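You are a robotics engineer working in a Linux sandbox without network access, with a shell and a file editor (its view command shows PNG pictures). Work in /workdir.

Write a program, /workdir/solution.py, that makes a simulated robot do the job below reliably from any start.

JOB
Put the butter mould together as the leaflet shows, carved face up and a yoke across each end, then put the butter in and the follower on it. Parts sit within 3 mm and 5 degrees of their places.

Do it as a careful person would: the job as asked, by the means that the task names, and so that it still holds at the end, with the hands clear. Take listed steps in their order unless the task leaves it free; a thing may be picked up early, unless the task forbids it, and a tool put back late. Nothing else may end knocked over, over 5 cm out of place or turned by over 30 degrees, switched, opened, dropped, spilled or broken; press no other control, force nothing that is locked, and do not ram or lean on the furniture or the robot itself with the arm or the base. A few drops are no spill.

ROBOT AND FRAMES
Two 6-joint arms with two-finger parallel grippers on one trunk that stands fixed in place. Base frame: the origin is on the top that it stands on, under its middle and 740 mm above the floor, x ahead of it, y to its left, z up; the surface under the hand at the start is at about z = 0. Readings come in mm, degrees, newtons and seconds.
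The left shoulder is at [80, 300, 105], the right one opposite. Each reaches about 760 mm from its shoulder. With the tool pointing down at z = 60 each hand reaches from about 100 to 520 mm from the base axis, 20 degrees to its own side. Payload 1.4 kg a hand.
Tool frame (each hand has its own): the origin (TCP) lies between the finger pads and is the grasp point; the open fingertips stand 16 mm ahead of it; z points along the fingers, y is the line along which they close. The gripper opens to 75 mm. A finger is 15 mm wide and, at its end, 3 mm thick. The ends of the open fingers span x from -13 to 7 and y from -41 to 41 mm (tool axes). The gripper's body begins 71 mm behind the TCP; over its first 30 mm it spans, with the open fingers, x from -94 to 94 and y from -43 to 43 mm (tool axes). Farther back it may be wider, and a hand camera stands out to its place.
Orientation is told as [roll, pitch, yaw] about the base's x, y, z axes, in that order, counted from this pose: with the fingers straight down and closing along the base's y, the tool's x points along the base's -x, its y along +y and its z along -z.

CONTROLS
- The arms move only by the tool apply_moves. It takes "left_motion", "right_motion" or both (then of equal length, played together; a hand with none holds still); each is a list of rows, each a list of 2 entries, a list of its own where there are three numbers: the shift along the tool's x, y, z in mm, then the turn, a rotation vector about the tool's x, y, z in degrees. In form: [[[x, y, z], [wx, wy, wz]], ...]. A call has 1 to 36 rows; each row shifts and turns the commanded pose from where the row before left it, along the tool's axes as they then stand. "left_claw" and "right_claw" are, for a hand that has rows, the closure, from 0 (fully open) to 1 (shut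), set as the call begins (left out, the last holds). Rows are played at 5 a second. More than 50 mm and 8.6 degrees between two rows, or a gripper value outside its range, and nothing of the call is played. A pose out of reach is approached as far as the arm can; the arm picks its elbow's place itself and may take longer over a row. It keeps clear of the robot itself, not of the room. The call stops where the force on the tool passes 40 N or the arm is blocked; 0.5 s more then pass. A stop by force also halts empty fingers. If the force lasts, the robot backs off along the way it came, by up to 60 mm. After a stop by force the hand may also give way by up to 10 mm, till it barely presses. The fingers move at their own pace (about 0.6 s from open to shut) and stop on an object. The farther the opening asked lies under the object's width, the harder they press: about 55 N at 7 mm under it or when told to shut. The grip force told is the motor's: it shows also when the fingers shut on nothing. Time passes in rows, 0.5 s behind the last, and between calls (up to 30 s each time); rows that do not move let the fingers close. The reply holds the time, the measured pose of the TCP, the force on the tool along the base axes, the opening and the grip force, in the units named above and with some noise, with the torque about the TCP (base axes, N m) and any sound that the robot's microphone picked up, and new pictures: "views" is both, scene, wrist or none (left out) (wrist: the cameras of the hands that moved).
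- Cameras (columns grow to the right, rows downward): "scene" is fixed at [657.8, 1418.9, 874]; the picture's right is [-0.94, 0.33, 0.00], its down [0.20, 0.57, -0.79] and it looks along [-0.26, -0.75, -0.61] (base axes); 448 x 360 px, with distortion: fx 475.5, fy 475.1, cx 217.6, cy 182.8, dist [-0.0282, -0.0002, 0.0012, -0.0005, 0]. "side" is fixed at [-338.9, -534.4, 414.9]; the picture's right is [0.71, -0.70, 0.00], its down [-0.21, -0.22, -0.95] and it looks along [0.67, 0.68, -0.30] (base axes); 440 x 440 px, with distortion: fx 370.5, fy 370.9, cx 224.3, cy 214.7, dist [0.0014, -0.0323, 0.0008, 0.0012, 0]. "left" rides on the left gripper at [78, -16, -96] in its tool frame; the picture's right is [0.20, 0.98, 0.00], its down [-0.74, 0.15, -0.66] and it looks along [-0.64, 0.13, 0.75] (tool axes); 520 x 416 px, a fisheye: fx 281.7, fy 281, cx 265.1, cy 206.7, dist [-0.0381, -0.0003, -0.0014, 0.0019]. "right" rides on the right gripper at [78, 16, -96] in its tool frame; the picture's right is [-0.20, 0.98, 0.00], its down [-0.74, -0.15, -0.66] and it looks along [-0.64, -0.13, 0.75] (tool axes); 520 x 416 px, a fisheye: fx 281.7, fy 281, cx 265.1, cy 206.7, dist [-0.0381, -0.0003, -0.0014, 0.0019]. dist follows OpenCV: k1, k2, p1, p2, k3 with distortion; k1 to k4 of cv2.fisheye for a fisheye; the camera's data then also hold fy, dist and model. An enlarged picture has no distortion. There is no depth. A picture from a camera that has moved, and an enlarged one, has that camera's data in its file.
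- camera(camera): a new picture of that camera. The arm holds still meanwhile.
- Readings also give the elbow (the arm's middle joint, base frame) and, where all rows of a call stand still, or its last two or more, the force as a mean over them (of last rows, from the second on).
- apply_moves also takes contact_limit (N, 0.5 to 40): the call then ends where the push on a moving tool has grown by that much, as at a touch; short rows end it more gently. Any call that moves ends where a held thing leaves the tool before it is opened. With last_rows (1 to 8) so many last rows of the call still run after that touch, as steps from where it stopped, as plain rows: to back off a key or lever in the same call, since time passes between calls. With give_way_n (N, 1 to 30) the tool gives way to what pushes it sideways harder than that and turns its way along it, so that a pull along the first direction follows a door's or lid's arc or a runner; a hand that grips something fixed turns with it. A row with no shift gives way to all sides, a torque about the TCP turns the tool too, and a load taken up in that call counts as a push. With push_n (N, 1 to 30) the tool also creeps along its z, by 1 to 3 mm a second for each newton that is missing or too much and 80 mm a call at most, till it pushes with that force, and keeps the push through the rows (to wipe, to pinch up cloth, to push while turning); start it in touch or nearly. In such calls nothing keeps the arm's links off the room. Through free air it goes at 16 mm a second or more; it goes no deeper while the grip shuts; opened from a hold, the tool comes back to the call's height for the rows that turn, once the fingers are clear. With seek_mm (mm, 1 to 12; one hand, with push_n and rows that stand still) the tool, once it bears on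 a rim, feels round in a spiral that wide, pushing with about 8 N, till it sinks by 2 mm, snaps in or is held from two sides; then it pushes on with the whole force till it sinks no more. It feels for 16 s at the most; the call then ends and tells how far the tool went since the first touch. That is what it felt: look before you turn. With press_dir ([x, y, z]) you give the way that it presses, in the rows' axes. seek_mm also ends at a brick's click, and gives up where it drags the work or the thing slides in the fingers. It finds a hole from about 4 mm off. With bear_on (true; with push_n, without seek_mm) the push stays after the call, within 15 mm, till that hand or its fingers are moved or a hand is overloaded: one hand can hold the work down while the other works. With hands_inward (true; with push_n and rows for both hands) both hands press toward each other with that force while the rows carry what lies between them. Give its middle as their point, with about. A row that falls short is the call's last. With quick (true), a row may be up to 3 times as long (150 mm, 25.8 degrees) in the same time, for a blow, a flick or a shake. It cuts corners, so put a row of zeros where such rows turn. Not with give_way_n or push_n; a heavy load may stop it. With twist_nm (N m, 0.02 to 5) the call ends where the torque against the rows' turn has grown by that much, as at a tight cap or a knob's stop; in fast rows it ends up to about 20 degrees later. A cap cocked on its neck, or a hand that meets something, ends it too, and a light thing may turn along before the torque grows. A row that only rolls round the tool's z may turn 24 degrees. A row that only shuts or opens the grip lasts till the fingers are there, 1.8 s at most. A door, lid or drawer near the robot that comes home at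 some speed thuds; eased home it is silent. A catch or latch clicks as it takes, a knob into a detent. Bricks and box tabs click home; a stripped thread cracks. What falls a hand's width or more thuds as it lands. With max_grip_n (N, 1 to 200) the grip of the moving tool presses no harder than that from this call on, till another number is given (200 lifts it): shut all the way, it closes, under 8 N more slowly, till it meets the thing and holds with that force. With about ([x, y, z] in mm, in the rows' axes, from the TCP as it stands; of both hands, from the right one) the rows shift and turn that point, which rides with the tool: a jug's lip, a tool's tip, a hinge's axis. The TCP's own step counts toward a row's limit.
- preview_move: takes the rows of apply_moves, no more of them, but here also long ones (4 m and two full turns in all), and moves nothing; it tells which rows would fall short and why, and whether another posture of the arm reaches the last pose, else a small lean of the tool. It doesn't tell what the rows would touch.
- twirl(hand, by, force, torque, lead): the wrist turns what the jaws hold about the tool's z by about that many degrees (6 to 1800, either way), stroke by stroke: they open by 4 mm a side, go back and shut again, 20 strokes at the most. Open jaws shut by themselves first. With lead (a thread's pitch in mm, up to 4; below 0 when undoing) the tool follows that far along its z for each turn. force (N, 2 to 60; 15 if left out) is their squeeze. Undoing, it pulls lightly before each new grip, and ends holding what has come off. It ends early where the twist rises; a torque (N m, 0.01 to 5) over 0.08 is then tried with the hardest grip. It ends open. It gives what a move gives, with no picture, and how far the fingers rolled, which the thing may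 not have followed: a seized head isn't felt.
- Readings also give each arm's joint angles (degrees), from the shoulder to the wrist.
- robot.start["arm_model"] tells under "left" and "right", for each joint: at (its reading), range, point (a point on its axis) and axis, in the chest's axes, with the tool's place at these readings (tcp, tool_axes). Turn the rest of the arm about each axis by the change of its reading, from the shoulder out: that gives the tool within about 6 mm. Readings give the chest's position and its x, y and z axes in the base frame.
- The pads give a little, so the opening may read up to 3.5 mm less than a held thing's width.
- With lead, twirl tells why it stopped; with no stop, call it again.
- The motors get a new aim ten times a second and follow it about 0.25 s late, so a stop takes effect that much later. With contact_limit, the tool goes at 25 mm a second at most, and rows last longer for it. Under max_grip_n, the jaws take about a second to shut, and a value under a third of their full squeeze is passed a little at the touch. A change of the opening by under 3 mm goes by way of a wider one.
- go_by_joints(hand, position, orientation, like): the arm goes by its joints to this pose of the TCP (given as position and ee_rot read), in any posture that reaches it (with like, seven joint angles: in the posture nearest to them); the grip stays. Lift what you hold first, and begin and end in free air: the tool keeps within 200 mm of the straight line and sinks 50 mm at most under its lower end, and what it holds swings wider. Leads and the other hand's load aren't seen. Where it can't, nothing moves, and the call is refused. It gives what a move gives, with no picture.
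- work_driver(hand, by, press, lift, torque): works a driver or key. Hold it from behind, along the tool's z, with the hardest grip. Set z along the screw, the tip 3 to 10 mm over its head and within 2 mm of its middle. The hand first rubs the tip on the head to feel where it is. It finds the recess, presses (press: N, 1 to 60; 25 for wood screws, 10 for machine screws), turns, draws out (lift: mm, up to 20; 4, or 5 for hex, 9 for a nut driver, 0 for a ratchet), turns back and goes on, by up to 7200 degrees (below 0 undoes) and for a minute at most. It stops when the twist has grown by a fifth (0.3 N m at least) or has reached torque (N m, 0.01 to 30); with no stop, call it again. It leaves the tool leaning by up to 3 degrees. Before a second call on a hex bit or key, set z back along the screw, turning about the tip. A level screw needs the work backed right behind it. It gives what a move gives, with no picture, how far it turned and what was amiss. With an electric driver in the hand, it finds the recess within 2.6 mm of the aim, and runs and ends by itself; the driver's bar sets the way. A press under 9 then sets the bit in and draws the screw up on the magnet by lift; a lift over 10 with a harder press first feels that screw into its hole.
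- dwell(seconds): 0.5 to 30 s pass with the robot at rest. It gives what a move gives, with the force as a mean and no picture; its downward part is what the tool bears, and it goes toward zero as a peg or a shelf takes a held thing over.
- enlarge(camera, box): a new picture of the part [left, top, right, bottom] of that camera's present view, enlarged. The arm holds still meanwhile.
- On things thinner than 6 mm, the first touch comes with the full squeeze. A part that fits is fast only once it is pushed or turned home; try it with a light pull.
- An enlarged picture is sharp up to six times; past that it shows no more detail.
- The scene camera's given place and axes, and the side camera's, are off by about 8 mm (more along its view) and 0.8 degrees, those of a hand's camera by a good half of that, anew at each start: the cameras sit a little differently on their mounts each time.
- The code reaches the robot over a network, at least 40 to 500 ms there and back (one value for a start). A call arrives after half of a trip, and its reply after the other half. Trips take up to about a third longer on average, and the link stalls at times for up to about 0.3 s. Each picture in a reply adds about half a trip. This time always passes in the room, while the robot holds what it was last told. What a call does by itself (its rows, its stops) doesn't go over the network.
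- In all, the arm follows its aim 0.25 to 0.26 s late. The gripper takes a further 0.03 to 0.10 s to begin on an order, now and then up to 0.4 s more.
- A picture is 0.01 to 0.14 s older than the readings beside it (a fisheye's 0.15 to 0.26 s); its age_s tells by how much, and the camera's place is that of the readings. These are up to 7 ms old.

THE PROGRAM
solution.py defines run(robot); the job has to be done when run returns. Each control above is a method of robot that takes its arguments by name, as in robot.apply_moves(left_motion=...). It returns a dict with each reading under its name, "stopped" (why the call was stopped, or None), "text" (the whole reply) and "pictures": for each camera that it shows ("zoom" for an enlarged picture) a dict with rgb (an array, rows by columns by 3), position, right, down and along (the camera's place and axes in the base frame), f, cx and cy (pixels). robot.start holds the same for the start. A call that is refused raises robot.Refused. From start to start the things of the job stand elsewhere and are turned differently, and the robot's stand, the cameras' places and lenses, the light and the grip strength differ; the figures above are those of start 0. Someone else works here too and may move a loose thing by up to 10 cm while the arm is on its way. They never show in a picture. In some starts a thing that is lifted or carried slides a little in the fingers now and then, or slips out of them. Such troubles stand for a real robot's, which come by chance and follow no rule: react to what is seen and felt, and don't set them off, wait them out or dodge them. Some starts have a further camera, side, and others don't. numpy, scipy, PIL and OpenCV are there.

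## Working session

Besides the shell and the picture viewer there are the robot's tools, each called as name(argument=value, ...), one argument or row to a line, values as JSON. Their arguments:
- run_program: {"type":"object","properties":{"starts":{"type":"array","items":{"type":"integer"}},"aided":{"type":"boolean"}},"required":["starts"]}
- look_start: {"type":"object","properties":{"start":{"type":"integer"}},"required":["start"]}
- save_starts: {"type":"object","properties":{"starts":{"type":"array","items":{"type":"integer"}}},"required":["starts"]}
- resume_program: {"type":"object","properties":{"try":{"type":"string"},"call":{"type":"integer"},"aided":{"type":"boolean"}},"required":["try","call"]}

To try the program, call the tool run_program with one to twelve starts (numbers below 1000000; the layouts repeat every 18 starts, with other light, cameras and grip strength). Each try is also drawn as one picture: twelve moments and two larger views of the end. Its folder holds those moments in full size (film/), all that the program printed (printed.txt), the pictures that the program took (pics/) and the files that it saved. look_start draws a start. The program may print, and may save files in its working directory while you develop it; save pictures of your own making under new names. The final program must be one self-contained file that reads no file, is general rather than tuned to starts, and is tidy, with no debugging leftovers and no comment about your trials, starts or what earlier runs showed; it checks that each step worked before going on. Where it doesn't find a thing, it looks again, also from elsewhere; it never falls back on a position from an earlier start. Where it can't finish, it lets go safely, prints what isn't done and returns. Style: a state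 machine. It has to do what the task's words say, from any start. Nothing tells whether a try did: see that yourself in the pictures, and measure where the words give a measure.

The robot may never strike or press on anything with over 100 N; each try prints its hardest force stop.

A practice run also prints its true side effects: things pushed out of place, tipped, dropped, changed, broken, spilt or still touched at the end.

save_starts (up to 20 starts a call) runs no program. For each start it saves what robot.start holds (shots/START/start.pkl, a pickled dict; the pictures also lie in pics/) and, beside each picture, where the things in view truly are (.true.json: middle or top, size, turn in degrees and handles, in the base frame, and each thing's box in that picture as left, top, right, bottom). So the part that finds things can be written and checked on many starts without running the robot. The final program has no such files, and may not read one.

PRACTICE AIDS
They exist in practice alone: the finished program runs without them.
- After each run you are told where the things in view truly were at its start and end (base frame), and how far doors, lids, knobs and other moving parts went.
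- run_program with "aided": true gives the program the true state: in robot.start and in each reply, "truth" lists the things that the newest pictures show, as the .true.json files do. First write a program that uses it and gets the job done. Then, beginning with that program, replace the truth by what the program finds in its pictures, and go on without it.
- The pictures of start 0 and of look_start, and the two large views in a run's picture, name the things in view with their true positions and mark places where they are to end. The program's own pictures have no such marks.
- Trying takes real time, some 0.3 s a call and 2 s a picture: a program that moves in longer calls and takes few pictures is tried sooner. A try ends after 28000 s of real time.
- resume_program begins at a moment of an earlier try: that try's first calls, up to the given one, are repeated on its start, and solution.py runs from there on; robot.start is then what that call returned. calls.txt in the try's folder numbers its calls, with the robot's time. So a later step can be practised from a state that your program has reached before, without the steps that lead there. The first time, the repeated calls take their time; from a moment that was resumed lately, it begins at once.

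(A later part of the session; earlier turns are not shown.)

```bash
cd /workdir; cat src/j_job.py
```

```text
# ---------------------------------------------------------------- setting a part into its seat

BITE = 3.5      # how far below the rim the leading corner is led, so that the part bears lightly on the rim


class Fitting:
    """Brings a held part into its seat. A corner goes in first and feels for the walls, and then the part is righted."""

    def __init__(self, scene, plan, attempt=0):
        self.scene, self.plan, self.arm, self.leads = scene, plan, plan.arm, plan.part.kind.leads
        outward = np.sign(plan.goal[:2, 3] @ plan.goal[:2, :2])
        corners = itertools.product(*([way * lead.outward] if lead.outward else [1, -1] for way, lead in zip(outward, self.leads)))
        rated = sorted(((self.arm.solve(self.waiting(corner))[1], corner) for corner in corners), reverse=True)
        self.corner = rated[attempt % max(sum(room > 2 for room, _ in rated), 1)][1]
        self.trim, self.target = np.zeros(3), None

    def seat(self):
        return self.scene.base.pose() @ self.plan.goal

    def aim(self, height, shifts=(0, 0), tilts=(0, 0), corner=None):
        """The tool's pose with the leading corner so high above its seat and so far beyond its walls."""
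        corner = corner or self.corner
        part = self.seat() @ pose((*np.multiply(corner, shifts), height))
        for axis, way, lead, tilt in zip((X, Y), corner, self.leads, tilts):
            edge = pose(way * lead.half * axis + lead.level * Z)
            part = part @ edge @ turn(np.cross(Z, axis), way * tilt) @ inverse(edge)
        return part @ inverse(self.plan.part.local)

    def waiting(self, corner=None):
        along, across = self.leads
        return self.aim(along.rim + HOVER, (-along.back, -across.back), (along.tilt, across.tilt), corner)

    def height(self):
        return (inverse(self.seat()) @ self.plan.part.pose())[2, 3]

    def lead(self, wanted, pace, rounds=1):
        """Moves on from the last target. Where the soft joints leave the part behind, the target is set farther."""
        middle = apply(self.plan.part.local, self.leads[1].level * Z)
        for _ in range(rounds):
            start, self.target = self.target, pose(self.trim) @ wanted
            self.arm.glide([self.target], pace, start)
            behind = (apply(wanted, middle) - apply(self.arm.tool.pose(), middle)) * (1, 1, 0)
            if np.linalg.norm(behind) < 0.9:
                return
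            self.trim = np.clip(self.trim + 0.8 * behind, -6, 6)

    def lower(self, height):
        """Goes straight down, and gives up where the part is held up."""
        for level in np.linspace(self.height(), height, 2 + int(abs(self.height() - height) / 10))[1:]:
            self.trim /= 2
            self.lead(self.aim(level), 3)
            if self.height() > max(level + 3.5, 2.2):
                raise Setback(f"the {self.plan.part.kind.name} did not go in")

    def run(self):
        (along, across), drop = self.leads, self.plan.part.kind.drop
        first, second = along.rim - BITE, across.rim - BITE
        tilted, rolled = (along.tilt, across.tilt), (0, across.tilt)
        push = along.push / 2 if first == second else 0
        self.lead(self.aim(first, (-along.back, -across.back), tilted), 3)
        self.lead(self.aim(first, (along.push, -across.back), tilted), 1.5, 3)
        self.lead(self.aim(first, (along.push, -across.back), rolled), 1.5)
        self.lead(self.aim(second, (push, -across.back), rolled), 3)
        self.lead(self.aim(second, (push, across.push), rolled), 1.5, 4)
        self.lead(self.aim(second, (push, across.push)), 2.5, 3)
        self.lead(self.aim(second - 2, (push, across.push / 2)), 2.5)
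        self.lower(drop or -2.5)
        if drop:
            self.lead(self.aim(drop), 1.5, 4)


# ---------------------------------------------------------------- the job

PATIENCE = 14   # setbacks in a row after which the job is given up


State = Enum("State", "SEARCH CHOOSE CALIBRATE APPROACH DRAG GRIP OFFER RECEIVE CARRY INSERT SET_DOWN RELEASE INSPECT RECOVER FINISH DONE")


class Job:
    """Each state is a method that does one step, checks it and names the next state."""

    def __init__(self, robot):
        self.robot, self.scene = robot, Scene(robot)
        self.planner = Planner(self.scene)
        self.lookout = Lookout(self.scene, self.planner)
        self.arm, self.plan, self.onward = self.scene.arms[0], None, None
        self.looks = 0          # in the present search
        self.attempts = 0       # with the present grip
        self.setbacks = 0       # since a part last went into its place
        for arm in self.scene.arms:
            self.scene.study(arm)

    def run(self):
        state = State.SEARCH
        for _ in range(900):
            try:
                state = getattr(self, state.name.lower())()
            except (Setback, self.robot.Refused) as trouble:
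                print(f"{state.name.lower()}: {trouble}")
                self.setbacks += 1
                state = State.DONE if state is State.FINISH else State.RECOVER if self.setbacks < PATIENCE + 4 else State.FINISH
            if state is State.DONE:
                return
        self.finish()

    # ------------------------------------------------------------ helpers

    def go(self, arm, joints, **options):
        way = self.planner.way(arm, joints, arm.load(), theirs=self.scene.other(arm).joints)
        if way is None:
            raise Setback(f"there is no clear way for the {arm.hand} arm")
        arm.travel(way, **options)

    def park(self, arm):
        if np.abs(arm.joints - arm.rest).max() > 5:
            self.go(arm, arm.rest)

    def use(self, arm):
        self.arm = arm
        self.park(self.scene.other(arm))

    def look_around(self, arms, *focus):
        view = self.lookout.next_view(arms, self.arm)
        if view is None:
            return []
        self.use(view[0])
        self.arm.travel(view[1], opening=None if self.arm.held else NARROW, look=True)
        return self.scene.study(self.arm, *focus)

    def waiting_parts(self):
        """The parts of the kind that the leaflet has next."""
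        for kind in LEAFLET_ORDER:
            parts = [thing for thing in self.scene.things if thing.kind is kind and thing.seat is None]
            if parts:
                return parts
        return []

    def missing(self, thing, fallen_at=None):
        """Starts a search for a thing that is not where it was, or for the holder that has gone with it."""
        if fallen_at is None and isinstance(thing.parent, Thing):
            thing, fallen_at = (thing.parent, None) if thing.parent.lost else (thing, thing.pose()[:3, 3])
        self.scene.lose(thing, fallen_at)
        self.lookout.suspect(thing.pose()[:3, 3])
        self.looks = 0
        return State.SEARCH

    def check_hold(self):
        """Looks how the part sits in the hand, and gives all that was seen."""
        arm, part = self.arm, self.arm.held
        seen = self.scene.study(arm)
        if not arm.clasps(self.plan.width) or part not in seen:
            self.scene.belief.loosen(part, SLID)
            raise Setback(f"the {part.kind.name} is not in the hand as it should be")
        return seen

    def sits(self, part):
        """Whether the part is in a seat. If so, it is booked there."""
        for seat, goal in self.scene.free_seats(part.kind):
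            error = inverse(self.scene.base.pose() @ goal) @ part.pose()
            if np.linalg.norm(apply(error, part.shape.middle) - part.shape.middle) < 3 and np.linalg.norm(to_twist(error)[3:]) < 5 * DEG:
                self.scene.belief.place(part, self.scene.base, goal, FLAT_ON_TOP)
                part.seat, part.fallen, self.setbacks = seat, False, 0
                return True
        return False

    # ------------------------------------------------------------ states

    def search(self):
        scene = self.scene
        lost = [thing for thing in scene.things if thing.lost]
        needed = [thing for thing in lost if not thing.kind.rack or scene.riders(thing)]
        if not lost or self.looks >= (24 if needed else 3):
            return State.CARRY if self.plan and self.plan.arm.held else State.CHOOSE
        vanished = [part for thing in needed if thing.local is not None for part in [thing, *scene.riders(thing)] if part.kind.seats]
        if self.looks == 9 and vanished and not scene.base.lost and not scene.strays():
            return self.missing(vanished[0], vanished[0].pose()[:3, 3])
        self.looks += 1
        self.look_around([self.arm] if self.arm.held and self.looks < 6 else scene.arms)
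        for part in scene.strays():
            if len(scene.snapshots) >= 3 and not scene.find_fallen(part) and len(scene.snapshots) > 9:
                self.looks = 24
        return State.SEARCH

    def choose(self):
        self.plan, self.attempts, parts = None, 0, self.waiting_parts()
        if not parts or self.setbacks >= PATIENCE:
            return State.FINISH
        for stray in self.scene.strays():
            self.setbacks += PATIENCE // 3
            return self.missing(stray)
        name, parts = parts[0].kind.name, [part for part in parts if self.scene.known(part)]
        if not parts or self.scene.base.lost:
            self.looks, self.setbacks = 0, self.setbacks + PATIENCE // 3
            self.lookout.begin()
            raise Setback(f"the {'base' if parts else name} has not been found")
        fallen = [part for part in parts if part.fallen]
        if any(map(self.sits, fallen)):
            return State.CHOOSE
        self.plan = (self.planner.choose(fallen) or self.planner.choose([part for part in parts if not part.fallen])
                     or next(filter(None, map(self.planner.drag, fallen)), None))
        if self.plan is None:
            self.lookout.suspect(parts[0].pose()[:3, 3])
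            self.look_around(self.scene.arms)
            raise Setback(f"there is no way to take the {name} to its place")
        return State.CALIBRATE

    def calibrate(self):
        """An arm whose camera has seen little is not known well enough to grip. It takes a look at the base first."""
        self.lookout.suspect(self.scene.base.pose()[:3, 3])
        for arm in [self.scene.other(self.plan.arm)] * self.plan.righting + [self.plan.arm]:
            for _ in range(3):
                if arm.landmarks < 2:
                    self.look_around([arm])
        return State.APPROACH

    def approach(self):
        plan, scene = self.plan, self.scene
        arm, part, before = plan.arm, plan.part, plan.part.pose()
        self.use(arm)
        above = self.planner.aloft(arm, arm.solve(before @ plan.grip)[0], hand_points(WIDEST))
        self.go(arm, above, opening=plan.opening, look=True)
        scene.study(arm)
        for thing in (part, scene.base):
            if not scene.known(thing):
                return self.missing(thing)
        if np.linalg.norm(part.pose()[:3, 3] - before[:3, 3]) > 20:
            return State.CHOOSE
        if plan.dragging:
            return State.DRAG
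        if not plan.righting:
            self.plan = self.planner.best(part, part.pose(), [(plan.seat, plan.goal)], [arm])
        return State.GRIP if self.plan else State.CHOOSE

    def drag(self):
        """Presses lightly on the part and draws it along. Where it has got to is then looked at anew."""
        arm, plan = self.arm, self.plan
        first, last = plan.part.pose() @ plan.grip, plan.goal @ plan.grip
        arm.travel([arm.solve(raised(first, 20))[0]], 25)
        arm.settle(raised(first, 12))
        arm.glide([raised(first, -4), raised(last, -4), raised(last, 25)], 5)
        self.setbacks += 2
        return self.missing(plan.part, plan.goal[:3, 3])

    def grip(self):
        """Comes down along the faces that the pads are to take, with a last look on the way."""
        arm, plan, scene = self.arm, self.plan, self.scene
        part, before = plan.part, plan.part.pose()
        across = (before @ plan.grip)[:3, 1]
        up = unit(Z - across[2] * across)
        lift = (apply(before, part.shape.corners) @ up).max() + 8 - (apply(before @ plan.grip, finger_points(plan.width)) @ up).min()
        arm.travel([arm.solve(pose(lift * up) @ before @ plan.grip)[0]], 25, opening=plan.opening, look=True)
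        if part.parent:
            scene.belief.loosen(part, spread([2, 0, 0], [1, 0, 0]))
        if part not in scene.study(arm, part):
            return self.missing(part)
        if np.linalg.norm(part.pose()[:3, 3] - before[:3, 3]) > 10:
            return State.CHOOSE
        taking = part.pose() @ plan.grip
        if part.fallen or plan.opening < plan.width + 14:
            arm.settle(pose((lift - 3) * up) @ taking)
        arm.glide([pose((lift - 3) * up) @ taking, taking], 7)
        arm.grip(0, part.kind.squeeze)
        if not arm.clasps(plan.width):
            raise Setback(f"the fingers did not close on the {part.kind.name}")
        if part.parent:
            scene.belief.loosen(part.parent, NUDGED)
        scene.attach(part, arm.tool, GRIPPED)
        arm.held = part
        arm.glide([raised(arm.tool.pose(), 24)], 7)
        return State.CARRY

    def offer(self):
        """Holds the part out to the other hand."""
        giver, part = self.arm, self.plan.part
        giver.travel([self.planner.aloft(giver, giver.joints, giver.load())], look=True)
        self.check_hold()
        self.onward = self.planner.handover(giver, self.plan.width)
        if self.onward is None:
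            return State.SET_DOWN
        self.go(giver, giver.solve(self.onward.goal @ inverse(part.local))[0], pace=30)
        self.scene.belief.loosen(giver.linkage, np.diag(JOINT_DOUBT ** 2) / 4)
        giver.landmarks = 0
        return State.RECEIVE

    def receive(self):
        """The other hand takes the part, and only then the first lets go."""
        giver, plan, scene = self.arm, self.onward, self.scene
        taker, part = plan.arm, plan.part
        self.go(taker, taker.solve(backed(part.pose() @ plan.grip, 70))[0], opening=plan.opening, look=True)
        scene.study(taker, part)
        taker.glide([backed(part.pose() @ plan.grip, 42)], look=True)
        if part not in scene.study(taker, part):
            raise Setback(f"the {taker.hand} hand does not see the {part.kind.name} where it is held out")
        taker.settle(backed(part.pose() @ plan.grip, 36))
        taker.glide([part.pose() @ plan.grip], 5)
        taker.grip(0, part.kind.squeeze)
        if not taker.clasps(plan.width):
            raise Setback(f"the {taker.hand} hand did not close on the {part.kind.name}")
        scene.attach(part, taker.tool, GRIPPED + SLID / 9)
        giver.held, taker.held, width = None, part, self.plan.width
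        plan.seat, plan.goal = self.scene.free_seats(part.kind)[0]
        self.arm, self.plan, self.onward, self.attempts = taker, plan, None, 0
        giver.grip(min(width + 14, WIDEST))
        giver.glide([backed(giver.tool.pose(), 35)], 6)
        return State.CARRY

    def carry(self):
        arm, part, scene = self.plan.arm, self.plan.part, self.scene
        self.use(arm)
        if self.attempts > 4 or self.setbacks >= PATIENCE or scene.base.lost:
            return State.SET_DOWN
        if self.plan.seat is None:
            return State.OFFER if self.plan.righting else State.SET_DOWN
        plan = (self.planner.best(part, None, [(self.plan.seat, self.plan.goal)], [arm])
                or self.planner.best(part, None, self.scene.free_seats(part.kind), [arm]))
        if plan is None:
            return State.SET_DOWN
        self.plan, before = plan, Fitting(scene, plan, self.attempts).waiting()
        self.go(arm, self.planner.aloft(arm, arm.solve(before)[0], arm.load()), look=True)
        if scene.base not in self.check_hold():
            return self.missing(scene.base)
        if np.linalg.norm(Fitting(scene, plan, self.attempts).waiting()[:3, 3] - before[:3, 3]) > 30:
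            return State.CARRY
        return State.INSERT

    def insert(self):
        arm, scene = self.arm, self.scene
        fitting = Fitting(scene, self.plan, self.attempts)
        arm.travel([arm.solve(raised(fitting.waiting(), 4))[0]], 25, look=True)
        if scene.base not in self.check_hold():
            raise Setback("the base is not where it was")
        arm.settle(fitting.waiting())
        try:
            fitting.run()
        finally:
            scene.belief.loosen(scene.base, NUDGED)
            scene.belief.loosen(self.plan.part, SLID / 25)
        return State.RELEASE

    def set_down(self):
        arm, plan, part = self.arm, self.plan, self.plan.part
        if plan.seat is not None or plan.goal is None or self.attempts:
            self.planner.failures.append(plan)
            way_out = self.planner.to_table(arm, not plan.righting)
            if way_out is None:
                raise Setback(f"there is no free spot for the {part.kind.name}")
            plan.seat, plan.goal = None, way_out.goal
        self.go(arm, arm.solve(raised(plan.goal, 20) @ inverse(part.local))[0], look=True)
        self.scene.study(arm)
        arm.glide([raised(plan.goal, -2) @ inverse(part.local)], 4)
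        return State.RELEASE

    def release(self):
        arm, plan, part, scene = self.arm, self.plan, self.plan.part, self.scene
        tips = apply(arm.tool.pose(), finger_points(arm.opening))[:, 2].min()
        top = apply(part.pose(), part.shape.corners)[:, 2].max()
        arm.glide([arm.tool.pose()])
        arm.held, part.fallen = None, plan.righting
        if plan.seat is None:
            scene.attach(part, None, spread([2, 2, 1], [0.5, 0.5, 2]))
        else:
            scene.belief.place(part, scene.base, plan.goal, spread(1, 1))
        arm.grip(plan.width + (5 if part.kind is YOKE else 14))
        arm.glide([raised(arm.tool.pose(), top - tips + 8)], 7)
        return State.CHOOSE if plan.seat is None else State.INSPECT

    def inspect(self):
        """Looks whether the part sits, and again from elsewhere if it does not seem to."""
        arm, part, scene = self.arm, self.plan.part, self.scene
        arm.travel([self.planner.aloft(arm, arm.solve(raised(arm.tool.pose(), 15))[0], arm.load())], opening=WIDEST, look=True)
        seen = scene.study(arm, part)
        self.lookout.suspect(part.pose()[:3, 3])
        for _ in range(2):
            if part in seen and self.sits(part):
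                return State.SEARCH
            scene.belief.place(part, scene.base, self.plan.goal, spread(1.5, 1.5))
            seen = self.look_around(scene.arms, part)
        if part in seen and self.sits(part):
            return State.SEARCH
        self.setbacks += 1
        print(f"inspect: the {part.kind.name} does not sit in its place")
        if part not in seen:
            return self.missing(part, part.pose()[:3, 3])
        scene.attach(part, None, spread(1.5, 1.5))
        part.fallen = True
        return State.SEARCH

    def recover(self):
        """Gets the hands clear after a setback, and goes on with what is still held."""
        arm, other, plan = self.arm, self.scene.other(self.arm), self.plan
        self.attempts += 1
        if self.onward:
            self.planner.failures.append(self.onward)
            self.onward = None
        if np.linalg.norm(other.tool.pose()[:3, 3] - arm.tool.pose()[:3, 3]) < 110:
            other.grip(min(other.opening + 14, WIDEST))
            other.glide([backed(other.tool.pose(), 35)], 6)
        if arm.held and arm.clasps(plan.width):
            low = apply(arm.held.pose(), arm.held.shape.corners)[:, 2].min()
            if plan.seat is not None and np.linalg.norm((self.scene.base.pose() @ plan.goal - arm.held.pose())[:2, 3]) < 25:
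                arm.glide([raised(arm.tool.pose(), max(plan.goal[2, 3] + arm.held.kind.leads[0].rim + HOVER - low, 0))], 7)
            return State.CARRY
        part, place, arm.held = arm.held, arm.moment_ago(), None
        if part:
            self.missing(part, place)
        elif plan:
            self.planner.failures.append(plan)
        self.plan = None
        arm.grip(min(arm.opening + 20, WIDEST))
        arm.travel([self.planner.aloft(arm, arm.joints, arm.load())], 15)
        return State.SEARCH

    def finish(self):
        left = [thing.kind.name for thing in self.scene.things if thing.kind.seats and thing.seat is None]
        print("Not in place: " + ", ".join(left) if left else "The mould is together, with the butter and the follower in it.")
        for arm in self.scene.arms:
            self.park(arm)
        return State.DONE


def run(robot):
    Job(robot).run()
```

```bash
cd /workdir; cat src/a_geometry.py src/b_things.py src/c_kinematics.py
```

```text
import itertools
import re
from dataclasses import dataclass, replace
from enum import Enum

import cv2
import numpy as np
from scipy.ndimage import maximum_filter1d
from scipy.spatial import ConvexHull
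from scipy.spatial.distance import cdist
from scipy.spatial.transform import Rotation

X, Y, Z = np.eye(3)
DEG = np.pi / 180
HANDS = ("left", "right")


# ---------------------------------------------------------------- rigid motions
# A pose is a 4 x 4 matrix in mm; a twist is (shift, rotation vector) in the pose's own axes.

def unit(vectors):
    return vectors / (np.linalg.norm(vectors, axis=-1, keepdims=True) + 1e-12)


def nearest_axis(vector):
    return np.sign(vector) * np.eye(3)[np.abs(vector).argmax()]


def rot(vector):
    return Rotation.from_rotvec(vector).as_matrix()


def pose(position=(0, 0, 0), rotation=None):
    out = np.eye(4)
    out[:3, 3] = position
    if rotation is not None:
        out[:3, :3] = rotation
    return out


def turn(axis, degrees):
    return pose(rotation=rot(axis * degrees * DEG))


def flat(x, y, z, yaw):
    return pose((x, y, z), rot(Z * yaw * DEG))


def inverse(T):
    return pose(-T[:3, :3].T @ T[:3, 3], T[:3, :3].T)


def apply(T, points):
    return np.asarray(points, float) @ T[:3, :3].T + T[:3, 3]


def from_twist(twist):
    return pose(twist[:3], rot(twist[3:]))


def to_twist(T):
    return np.r_[T[:3, 3], Rotation.from_matrix(T[:3, :3]).as_rotvec()]


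def adjoint(T):
    """Carries a twist from the axes of T into the axes in which T is given."""
    R = T[:3, :3]
    return np.block([[R, np.cross(T[:3, 3], R.T).T], [np.zeros((3, 3)), R]])


def raised(T, height):
    return pose((0, 0, height)) @ T


def yaw_of(T):
    return np.arctan2(T[1, 0], T[0, 0]) / DEG


def tilt_of(T):
    return np.arccos(np.clip(T[2, 2], -1, 1)) / DEG


def spread(shift, angle):
    """Covariance of a twist from its deviations in mm and degrees (one or three of each)."""
    return np.diag(np.r_[np.ones(3) * shift, np.ones(3) * angle * DEG] ** 2)


# ---------------------------------------------------------------- solid models

def box(xs, ys, zs):
    return np.array(list(itertools.product(xs, ys, zs)), float)


def drum(*rings):
    """A turned piece from (radius, z) pairs."""
    angles = np.arange(12) * np.pi / 6
    return np.array([(radius * np.cos(a), radius * np.sin(a), z) for a in angles for radius, z in rings])


def line(start, end):
    """A mark: point, tangent and outward direction along a level line."""
    step = np.subtract(end, start)
    return [(point, unit(step), Z) for point in np.linspace(start, end, int(np.linalg.norm(step) / 2))]


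def circle(radius, z):
    spokes = rot(np.outer(np.linspace(0, 2 * np.pi, int(6 * radius), endpoint=False), Z)) @ X
    return [(radius * spoke + z * Z, np.cross(Z, spoke), Z) for spoke in spokes]


def mirrored(piece, axis):
    return [piece, piece * (1 - 2 * axis)]


class Shape:
    """A union of convex pieces, given by their planes, with points along its creases."""

    def __init__(self, planes, corners, creases):
        most = max(map(len, planes))
        self.planes = np.array([np.vstack([p, np.tile(p[0], (most - len(p), 1))]) for p in planes])
        self.corners, self.creases = corners, creases
        self.points, self.tangents, self.normals = creases[:, 0], creases[:, 1], creases[:, 2]
        self.low, self.high = corners.min(0), corners.max(0)
        self.middle = (self.low + self.high) / 2
        self.hull_points = np.vstack([corners[ConvexHull(corners).vertices], self.points[::max(len(creases) // 70, 1)]])
        self.radius = np.linalg.norm(corners, axis=1).max()

    @classmethod
    def of(cls, *pieces, rounded=(), marks=()):
        """From the corners of each piece. Rounded pieces show no creases; marks on the top count as such."""
        everything = [*pieces, *rounded]
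        planes = [np.unique(ConvexHull(piece).equations.round(5) + 0.0, axis=0) for piece in everything]
        solid = cls(planes, np.vstack(everything), np.zeros((0, 3, 3)))
        creases = {tuple(np.floor(crease[0] / 1.2)): crease
                   for piece, faces in zip(pieces, planes) for crease in solid._creases_of(piece, faces)}
        return cls(planes, solid.corners, np.array([*creases.values(), *marks]).reshape(-1, 3, 3))

    @classmethod
    def joined(cls, solids):
        """From (shape, pose) pairs."""
        planes = [faces @ inverse(T) for shape, T in solids for faces in shape.planes]
        creases = [shape.creases @ T[:3, :3].T + np.outer(X, T[:3, 3]) for shape, T in solids]
        return cls(planes, np.vstack([apply(T, shape.corners) for shape, T in solids]), np.vstack(creases))

    def _creases_of(self, piece, planes):
        """Point, tangent and outward direction along those edges of a piece that show on the union."""
        around = (np.arange(24) + 0.5) * np.pi / 12
        on_face = np.abs(piece @ planes[:, :3].T + planes[:, 3]) < 0.01
        for i, j in itertools.combinations(range(len(piece)), 2):
            faces = planes[on_face[i] & on_face[j], :3]
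            length = np.linalg.norm(piece[j] - piece[i])
            if len(faces) != 2 or length < 2:
                continue
            along = (piece[j] - piece[i]) / length
            count = int(length / 1.5)
            points = piece[i] + np.outer((np.arange(count) + 0.5) / count * length, along)
            ring = np.outer(np.cos(around), faces[0]) + np.outer(np.sin(around), np.cross(along, faces[0]))
            inside = (self.distance((points[:, None] + 0.2 * ring).reshape(-1, 3)) < 0).reshape(count, -1)
            for point, filled in zip(points, inside):
                if abs(filled.mean() - 0.5) > 0.07 and 0 < filled.mean() < 0.9:
                    yield np.array([point, along, unit(ring[~filled].mean(0))])

    def distance(self, points):
        """How far the points lie outside (at least); negative inside."""
        pieces, faces, _ = self.planes.shape
        planes = self.planes.reshape(-1, 4)
        return (points @ planes[:, :3].T + planes[:, 3]).reshape(-1, pieces, faces).max(2).min(1)

    def hit(self, origin, rays):
        """The distance along each ray to the shape; inf where it misses."""
        pieces, faces, _ = self.planes.shape
        normals = self.planes[:, :, :3].reshape(-1, 3)
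        gap = -(normals @ origin + self.planes[:, :, 3].ravel())
        slope = rays @ normals.T + 1e-12
        reach = (gap / slope).reshape(-1, pieces, faces)
        entering = (slope < 0).reshape(reach.shape)
        near = np.where(entering, reach, 0).max(2)
        far = np.where(entering, np.inf, reach).min(2)
        return np.where(near < far, near, np.inf).min(1)


def first_hits(solids, rays):
    """For unit rays from the origin: the distance to the nearest of the (shape, pose) solids, and its index."""
    depth, index = np.full(len(rays), np.inf), np.full(len(rays), -1)
    for i, (shape, T) in enumerate(solids):
        centre = T[:3, 3]
        ahead = np.maximum(rays @ centre, 0)
        close = np.flatnonzero(centre @ centre - ahead ** 2 < shape.radius ** 2)
        if len(close):
            found = shape.hit(-T[:3, :3].T @ centre, rays[close] @ T[:3, :3])
            nearer = found < depth[close]
            depth[close[nearer]], index[close[nearer]] = found[nearer], i
    return depth, index


def gap_to(solids, points):
    gap = 50.0
    for shape, T in solids:
        local = (points - T[:3, 3]) @ T[:3, :3]
        local = local[np.all((local > shape.low - gap) & (local < shape.high + gap), axis=1)]
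        if len(local):
            gap = min(gap, shape.distance(local).min())
    return gap


# ---------------------------------------------------------------- the things of the job
# A thing's origin lies under its middle, with x along its length and z up as it sits in the mould.

def base_shape():
    top = (10, 22)
    return Shape.of(box((-115, 115), (-65, 65), (0, 10)), box((-30.6, 30.6), (-12.6, 12.6), (10, 15)),
                    *mirrored(box((-115, 115), (37.5, 65), top), Y), *mirrored(box((90.7, 115), (-37.5, 37.5), top), X),
                    *mirrored(box((-90.7, 90.7), (12.6, 24.5), top), Y), *mirrored(box((30.6, 90.7), (-12.6, 12.6), top), X))


def print_block_shape():
    """The carving shows a border line and a dot."""
    border = [mark for side in (1, -1) for edge in (0.8, -0.8)
              for mark in line((-41, side * 20 + edge, 19), (41, side * 20 + edge, 19))
              + line((side * 45 + edge, -16, 19), (side * 45 + edge, 16, 19))]
    return Shape.of(box((-49, 49), (-24.5, 24.5), (6, 19)), box((-30, 30), (-12.2, 12.2), (0, 6)), marks=border + circle(5.6, 19))


def side_board_shape():
    """Its dados are on the -y face, its notches in the top edge."""
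    spans = [(49.6, 60.8, -1, 67), (60.8, 66.5, -6, 67), (66.5, 81.9, -6, 59.5), (81.9, 90, -6, 67)]
    ends = [piece for near, far, face, top in spans for piece in mirrored(box((near, far), (face, 6), (0, top)), X)]
    return Shape.of(box((-49.6, 49.6), (-6, 6), (0, 67)), *ends)


def end_board_shape():
    outline = [(20, 56)] + [(10 + 10 * np.cos(a * DEG), 62 + 10 * np.sin(a * DEG)) for a in (0, 30, 60, 90)]
    tab = np.array([(side * x, y, z) for x, z in outline for side in (1, -1) for y in (-5, 5)])
    return Shape.of(box((-29.5, 29.5), (-5, 5), (0, 56)), tab)


def holder_shape(length, width, slot, slot_width):
    xs = (-length / 2, length / 2)
    inner, outer = slot - slot_width / 2, slot + slot_width / 2
    return Shape.of(box(xs, (-width / 2, width / 2), (0, 8)), box(xs, (-inner, inner), (8, 22)),
                    *mirrored(box(xs, (outer, width / 2), (8, 22)), Y))


@dataclass
class Lead:
    """How a part finds its opening along one of its axes: tilted, with one edge first, which is then pushed to its wall."""

    rim: float              # how high the part is above its seat when that edge reaches the opening
    half: float             # how far the edge lies from the middle
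    tilt: float
    back: float             # how far the edge keeps from its wall on the way in
    push: float             # how far beyond the wall it is then led
    level: float = 0        # how high the edge lies on the part
    outward: int = 0        # 1 or -1 where it has to be the outer or the inner edge


@dataclass(eq=False)
class Kind:
    name: str
    shape: Shape
    hues: tuple             # the range of its colour, from yellow to red, against the table's
    rack: tuple = ()        # for a holder: the kind it holds, and where
    seats: tuple = ()       # its places on the base: for each, the poses in which it may sit there
    leads: tuple = ()       # along its length and across it
    drop: float = 0         # how far above its seat it has to be let go
    holds: tuple = ()       # (x, z) of the places where the pads may take it
    width: float = 0        # between the pads
    headings: tuple = (0, 180)      # of the hand that takes it
    squeeze: float = 200
    spare_holds: tuple = ()         # for when it lies anyhow: the axis across which the pads close, the width, and places
    knob: float = 0         # the height of a dark knob on it
    reversible: bool = False        # it may sit either way up


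def both_ways(x, y, z, yaw):
    return flat(x, y, z, yaw), flat(x, y, z, yaw + 180)


YELLOW, WOOD, RED, DARK = (-0.5, -0.11), (-0.17, 0.13), (0.13, 0.5), (0, 0.5)
BASE = Kind("base", base_shape(), (-0.13, 0.3))
PRINT = Kind("print block", print_block_shape(), RED, seats=(both_ways(0, 0, 16, 0),),
             leads=(Lead(6, 30, 3, 3, 2), Lead(6, 12.2, 6, 3, 2)), holds=((0, 16.5), (20, 16.5), (-20, 16.5)), width=49,
             spare_holds=((Y, 49, box((-38, -22, 22, 38), (0,), (9.8, 15))), (Z, 13, box((-41, 41), (-12, 0, 12), (12.5,)))))
SIDE = Kind("side board", side_board_shape(), WOOD, seats=((flat(0, 31, 12, 0),), (flat(0, -31, 12, 180),)),
            leads=(Lead(10, 90, 1.5, 3, 2), Lead(10, 6, 10, 3.5, 2.5, outward=-1)),
            holds=tuple((x, 52) for x in (0, 20, -20, 36, -36)), width=12,
            spare_holds=((Z, 67, box((-86, -58, -30, 0, 30, 58, 86), (-5.5, -2.5, 2.5, 5.5), (33.5,))),
                         (Y, 12, box((-72, -36, 0, 36, 72), (0,), (12, 48)))))
END = Kind("end board", end_board_shape(), WOOD, seats=(both_ways(55.1, 0, 22, 90), both_ways(-55.1, 0, 22, 90)),
           leads=(Lead(57, 29.5, 5, 2, 1), Lead(57, 5, 10, 2.5, 2)), holds=((0, 54), (0, 60), (0, 65)), width=10,
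           spare_holds=((X, 59, box((0,), (-5.5, -3.5, 0, 3.5, 5.5), (5, 25, 50))), (Z, 72, box((0,), (-3.5, 3.5), (36,))),
                        (Y, 10, box((-22, 0, 22), (0,), (8, 28, 48)))))
YOKE = Kind("yoke", Shape.of(box((-51, 51), (-7, 7), (15, 32)), *mirrored(box((38.5, 51), (-7, 7), (0, 15)), X)), DARK,
            seats=(both_ways(74.2, 0, 56.5, 90), both_ways(-74.2, 0, 56.5, 90)),
            leads=(Lead(22.5, 38.5, 4, -2.5, -1), Lead(7.5, 7, 9, 2.5, 2, level=15, outward=1)),
            holds=((0, 29), (24, 31), (-24, 31), (44, 31), (-44, 31)), width=14,
            spare_holds=((Z, 17, box((-24, 0, 24), (-2.2, 2.2), (23.5,))), (Z, 32, box((-44, 44), (-2.2, 2.2), (16,))),
                         (Y, 14, box((-44, -24, 0, 24, 44), (0,), (21,)))))
BUTTER = Kind("butter", Shape.of(box((-48, 48), (-23.5, 23.5), (0, 36))), YELLOW, seats=(both_ways(0, 0, 35, 0),),
              leads=(Lead(59, 48, 2, 1, 0.5), Lead(44, 23.5, 4, 1.5, 0.5)), drop=23.5, holds=((0, 32),), width=47, squeeze=14,
              spare_holds=((Z, 36, box((-34, 0, 34), (-10, 10), (18,))), (Y, 47, box((-34, 34), (0,), (18,)))), reversible=True)
FOLLOWER = Kind("follower", Shape.of(box((-49, 49), (-24.5, 24.5), (0, 12)),
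                                     rounded=[drum((12, 12), (9, 26)), drum((13, 26), (14, 30), (14, 39), (10, 42))]),
                WOOD, seats=(both_ways(0, 0, 71, 0),), leads=(Lead(23, 49, 3, 2.5, 1.2), Lead(8, 24.5, 4, 2.5, 1.5)),
                holds=((0, 32),), width=28, headings=tuple(range(0, 360, 15)), knob=34,
                spare_holds=((Y, 49, box((-38, -22, 0, 22, 38), (0,), (3, 9.2))), (Z, 12, box((-36, 36), (-14, 0, 14), (6,)))))
SIDE_HOLDER = Kind("side board holder", holder_shape(140, 104, 32, 13.4), WOOD,
                   rack=(SIDE, (flat(0, 32, 8, 0), flat(0, -32, 8, 180))))
END_HOLDER = Kind("end board holder", holder_shape(50, 100, 30, 11.4), WOOD,
                  rack=(END, (flat(0, 30, 8, 0), flat(0, -30, 8, 180))))
LEAFLET_ORDER = [PRINT, SIDE, SIDE, END, END, YOKE, YOKE, BUTTER, FOLLOWER]


# ---------------------------------------------------------------- the hand, in the tool's axes

TIP, PAD = 16, 9        # how far the fingertips and the middle of the pads stand ahead of the TCP
FINGER_SECTIONS = [(16, -6, 0, 2.65), (-10.7, -29.3, 1.3, 7.45), (-48, -62, 3.2, 22.9), (-71, -84, 4, 24)]  # z, back, inner, outer
FINGER_PIECES = [np.vstack([box((back, 7), (inner, outer), (z,)) for z, back, inner, outer in pair])
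                 for pair in zip(FINGER_SECTIONS, FINGER_SECTIONS[1:])]
FINGERS = {side: Shape.of(*[piece * (1, side, 1) for piece in FINGER_PIECES]) for side in (1, -1)}
PALM = Shape.of(box((-94, 9), (-62, 62), (-101, -68)), box((-80, -8), (-40, 40), (-240, -101)))
CAMERA_CASE = Shape.of(box((55, 100), (-38, 38), (-128, -82)))


def finger_solids(opening):
    return [(shape, pose((0, side * opening / 2, 0))) for side, shape in FINGERS.items()]


def hand_solids(opening, tool):
    return [(shape, tool @ T) for shape, T in finger_solids(opening)] + [(PALM, tool), (CAMERA_CASE, tool)]


# ---------------------------------------------------------------- kinematics

DOWN = np.diag([-1.0, 1.0, -1.0])      # the tool's axes at roll = pitch = yaw = 0
JOINTS = [0, 1, 3, 4, 5, 6]            # the six of the seven listed joints that move


def tool_reading(reply, hand):
    angles = Rotation.from_euler("xyz", reply[hand + "_ee_rot"], degrees=True)
    return pose(reply[hand + "_position"], angles.as_matrix() @ DOWN)


class Kinematics:
    """One arm: a swivel, three parallel pitch joints, a wrist joint across them and a roll. Angles in degrees."""

    def __init__(self, start, hand):
        model = start["arm_model"][hand]
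        at, self.limits, axis = (np.array(model[key], float)[JOINTS] for key in ("at", "range", "axis"))
        point = np.array(model["point"])[JOINTS] + start["chest position"]
        outward = np.cross(axis[1], Z)
        self.signs = np.sign([axis[0, 2], axis[4] @ outward, axis[5, 2]])
        self.foot = np.r_[point[0, :2], point[1, 2]]
        self.shoulder = (point[1] - point[0]) @ outward
        self.upper, self.fore = np.linalg.norm(point[2:4] - point[1:3], axis=1)
        forearm = point[3] - point[2]
        self.crook = at[1] + at[2] - np.arctan2(forearm @ outward, forearm[2]) / DEG
        wrist = point[4] + axis[4] * ((point[5] - point[4]) @ axis[4])
        self.neck = np.linalg.norm(wrist - point[3])
        self.reach = np.array(model["tool_axes"]) @ (np.add(model["tcp"], start["chest position"]) - wrist)

    def chain(self, q):
        """The tool's pose, a point on each joint's axis, and the axes."""
        swivel = rot(Z * self.signs[0] * q[0] * DEG)
        links = [swivel @ rot(Y * a * DEG) for a in (q[1], q[1] + q[2] - self.crook, q[1] + q[2] + q[3] - 180)]
        across = links[2] @ rot(X * self.signs[1] * (q[4] - 90) * DEG)
        R = across @ rot(Z * self.signs[2] * q[5] * DEG) @ DOWN
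        steps = [self.foot, swivel[:, 0] * self.shoulder, links[0][:, 2] * self.upper, links[1][:, 2] * self.fore,
                 links[2][:, 2] * -self.neck, np.zeros(3)]
        points = np.cumsum(steps, axis=0)
        axes = [Z * self.signs[0], *[swivel[:, 1]] * 3, links[2][:, 0] * self.signs[1], across[:, 2] * self.signs[2]]
        return pose(points[5] + R @ self.reach, R), points, np.array(axes)

    def tool(self, q):
        return self.chain(q)[0]

    def jacobian(self, q):
        """The tool's twist for a degree of each joint."""
        T, points, axes = self.chain(q)
        return adjoint(inverse(T)) @ np.vstack([np.cross(points, axes).T, axes.T]) * DEG

    def solve(self, T, offsets=0):
        """Joint angles, less the offsets, for one pose or an array of them, and the degrees left to the nearest limit."""
        R = T[..., :3, :3]
        wrist = T[..., :3, 3] - R @ self.reach - self.foot
        swivel = np.arctan2(wrist[..., 1], wrist[..., 0])
        c, s = np.cos(swivel)[..., None], np.sin(swivel)[..., None]
        M = R @ DOWN
        first, second = c * M[..., 0, :] + s * M[..., 1, :], c * M[..., 1, :] - s * M[..., 0, :]
        pitch = np.arctan2(first[..., 2], M[..., 2, 2])
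        across = -np.arcsin(np.clip(second[..., 2], -1, 1))
        roll = np.arctan2(second[..., 0], second[..., 1])
        out = np.hypot(wrist[..., 0], wrist[..., 1]) - self.shoulder + self.neck * np.sin(pitch)
        up = wrist[..., 2] + self.neck * np.cos(pitch)
        cosine = (out ** 2 + up ** 2 - self.upper ** 2 - self.fore ** 2) / (2 * self.upper * self.fore)
        bend = np.arccos(np.clip(cosine, -1, 1))
        lift = np.arctan2(out, up) - np.arctan2(self.fore * np.sin(bend), self.upper + self.fore * np.cos(bend))
        elbow = bend / DEG + self.crook
        q = np.stack([self.signs[0] * swivel / DEG, lift / DEG, elbow, 180 + (pitch - lift) / DEG - elbow,
                      90 + self.signs[1] * across / DEG, self.signs[2] * roll / DEG], axis=-1) - offsets
        room = np.minimum(q - self.limits[:, 0], self.limits[:, 1] - q).min(-1)
        stretch = np.where(cosine < 1, (bend / DEG - 15) / 2, -100 * cosine)
        return q, np.minimum(room, stretch)
```

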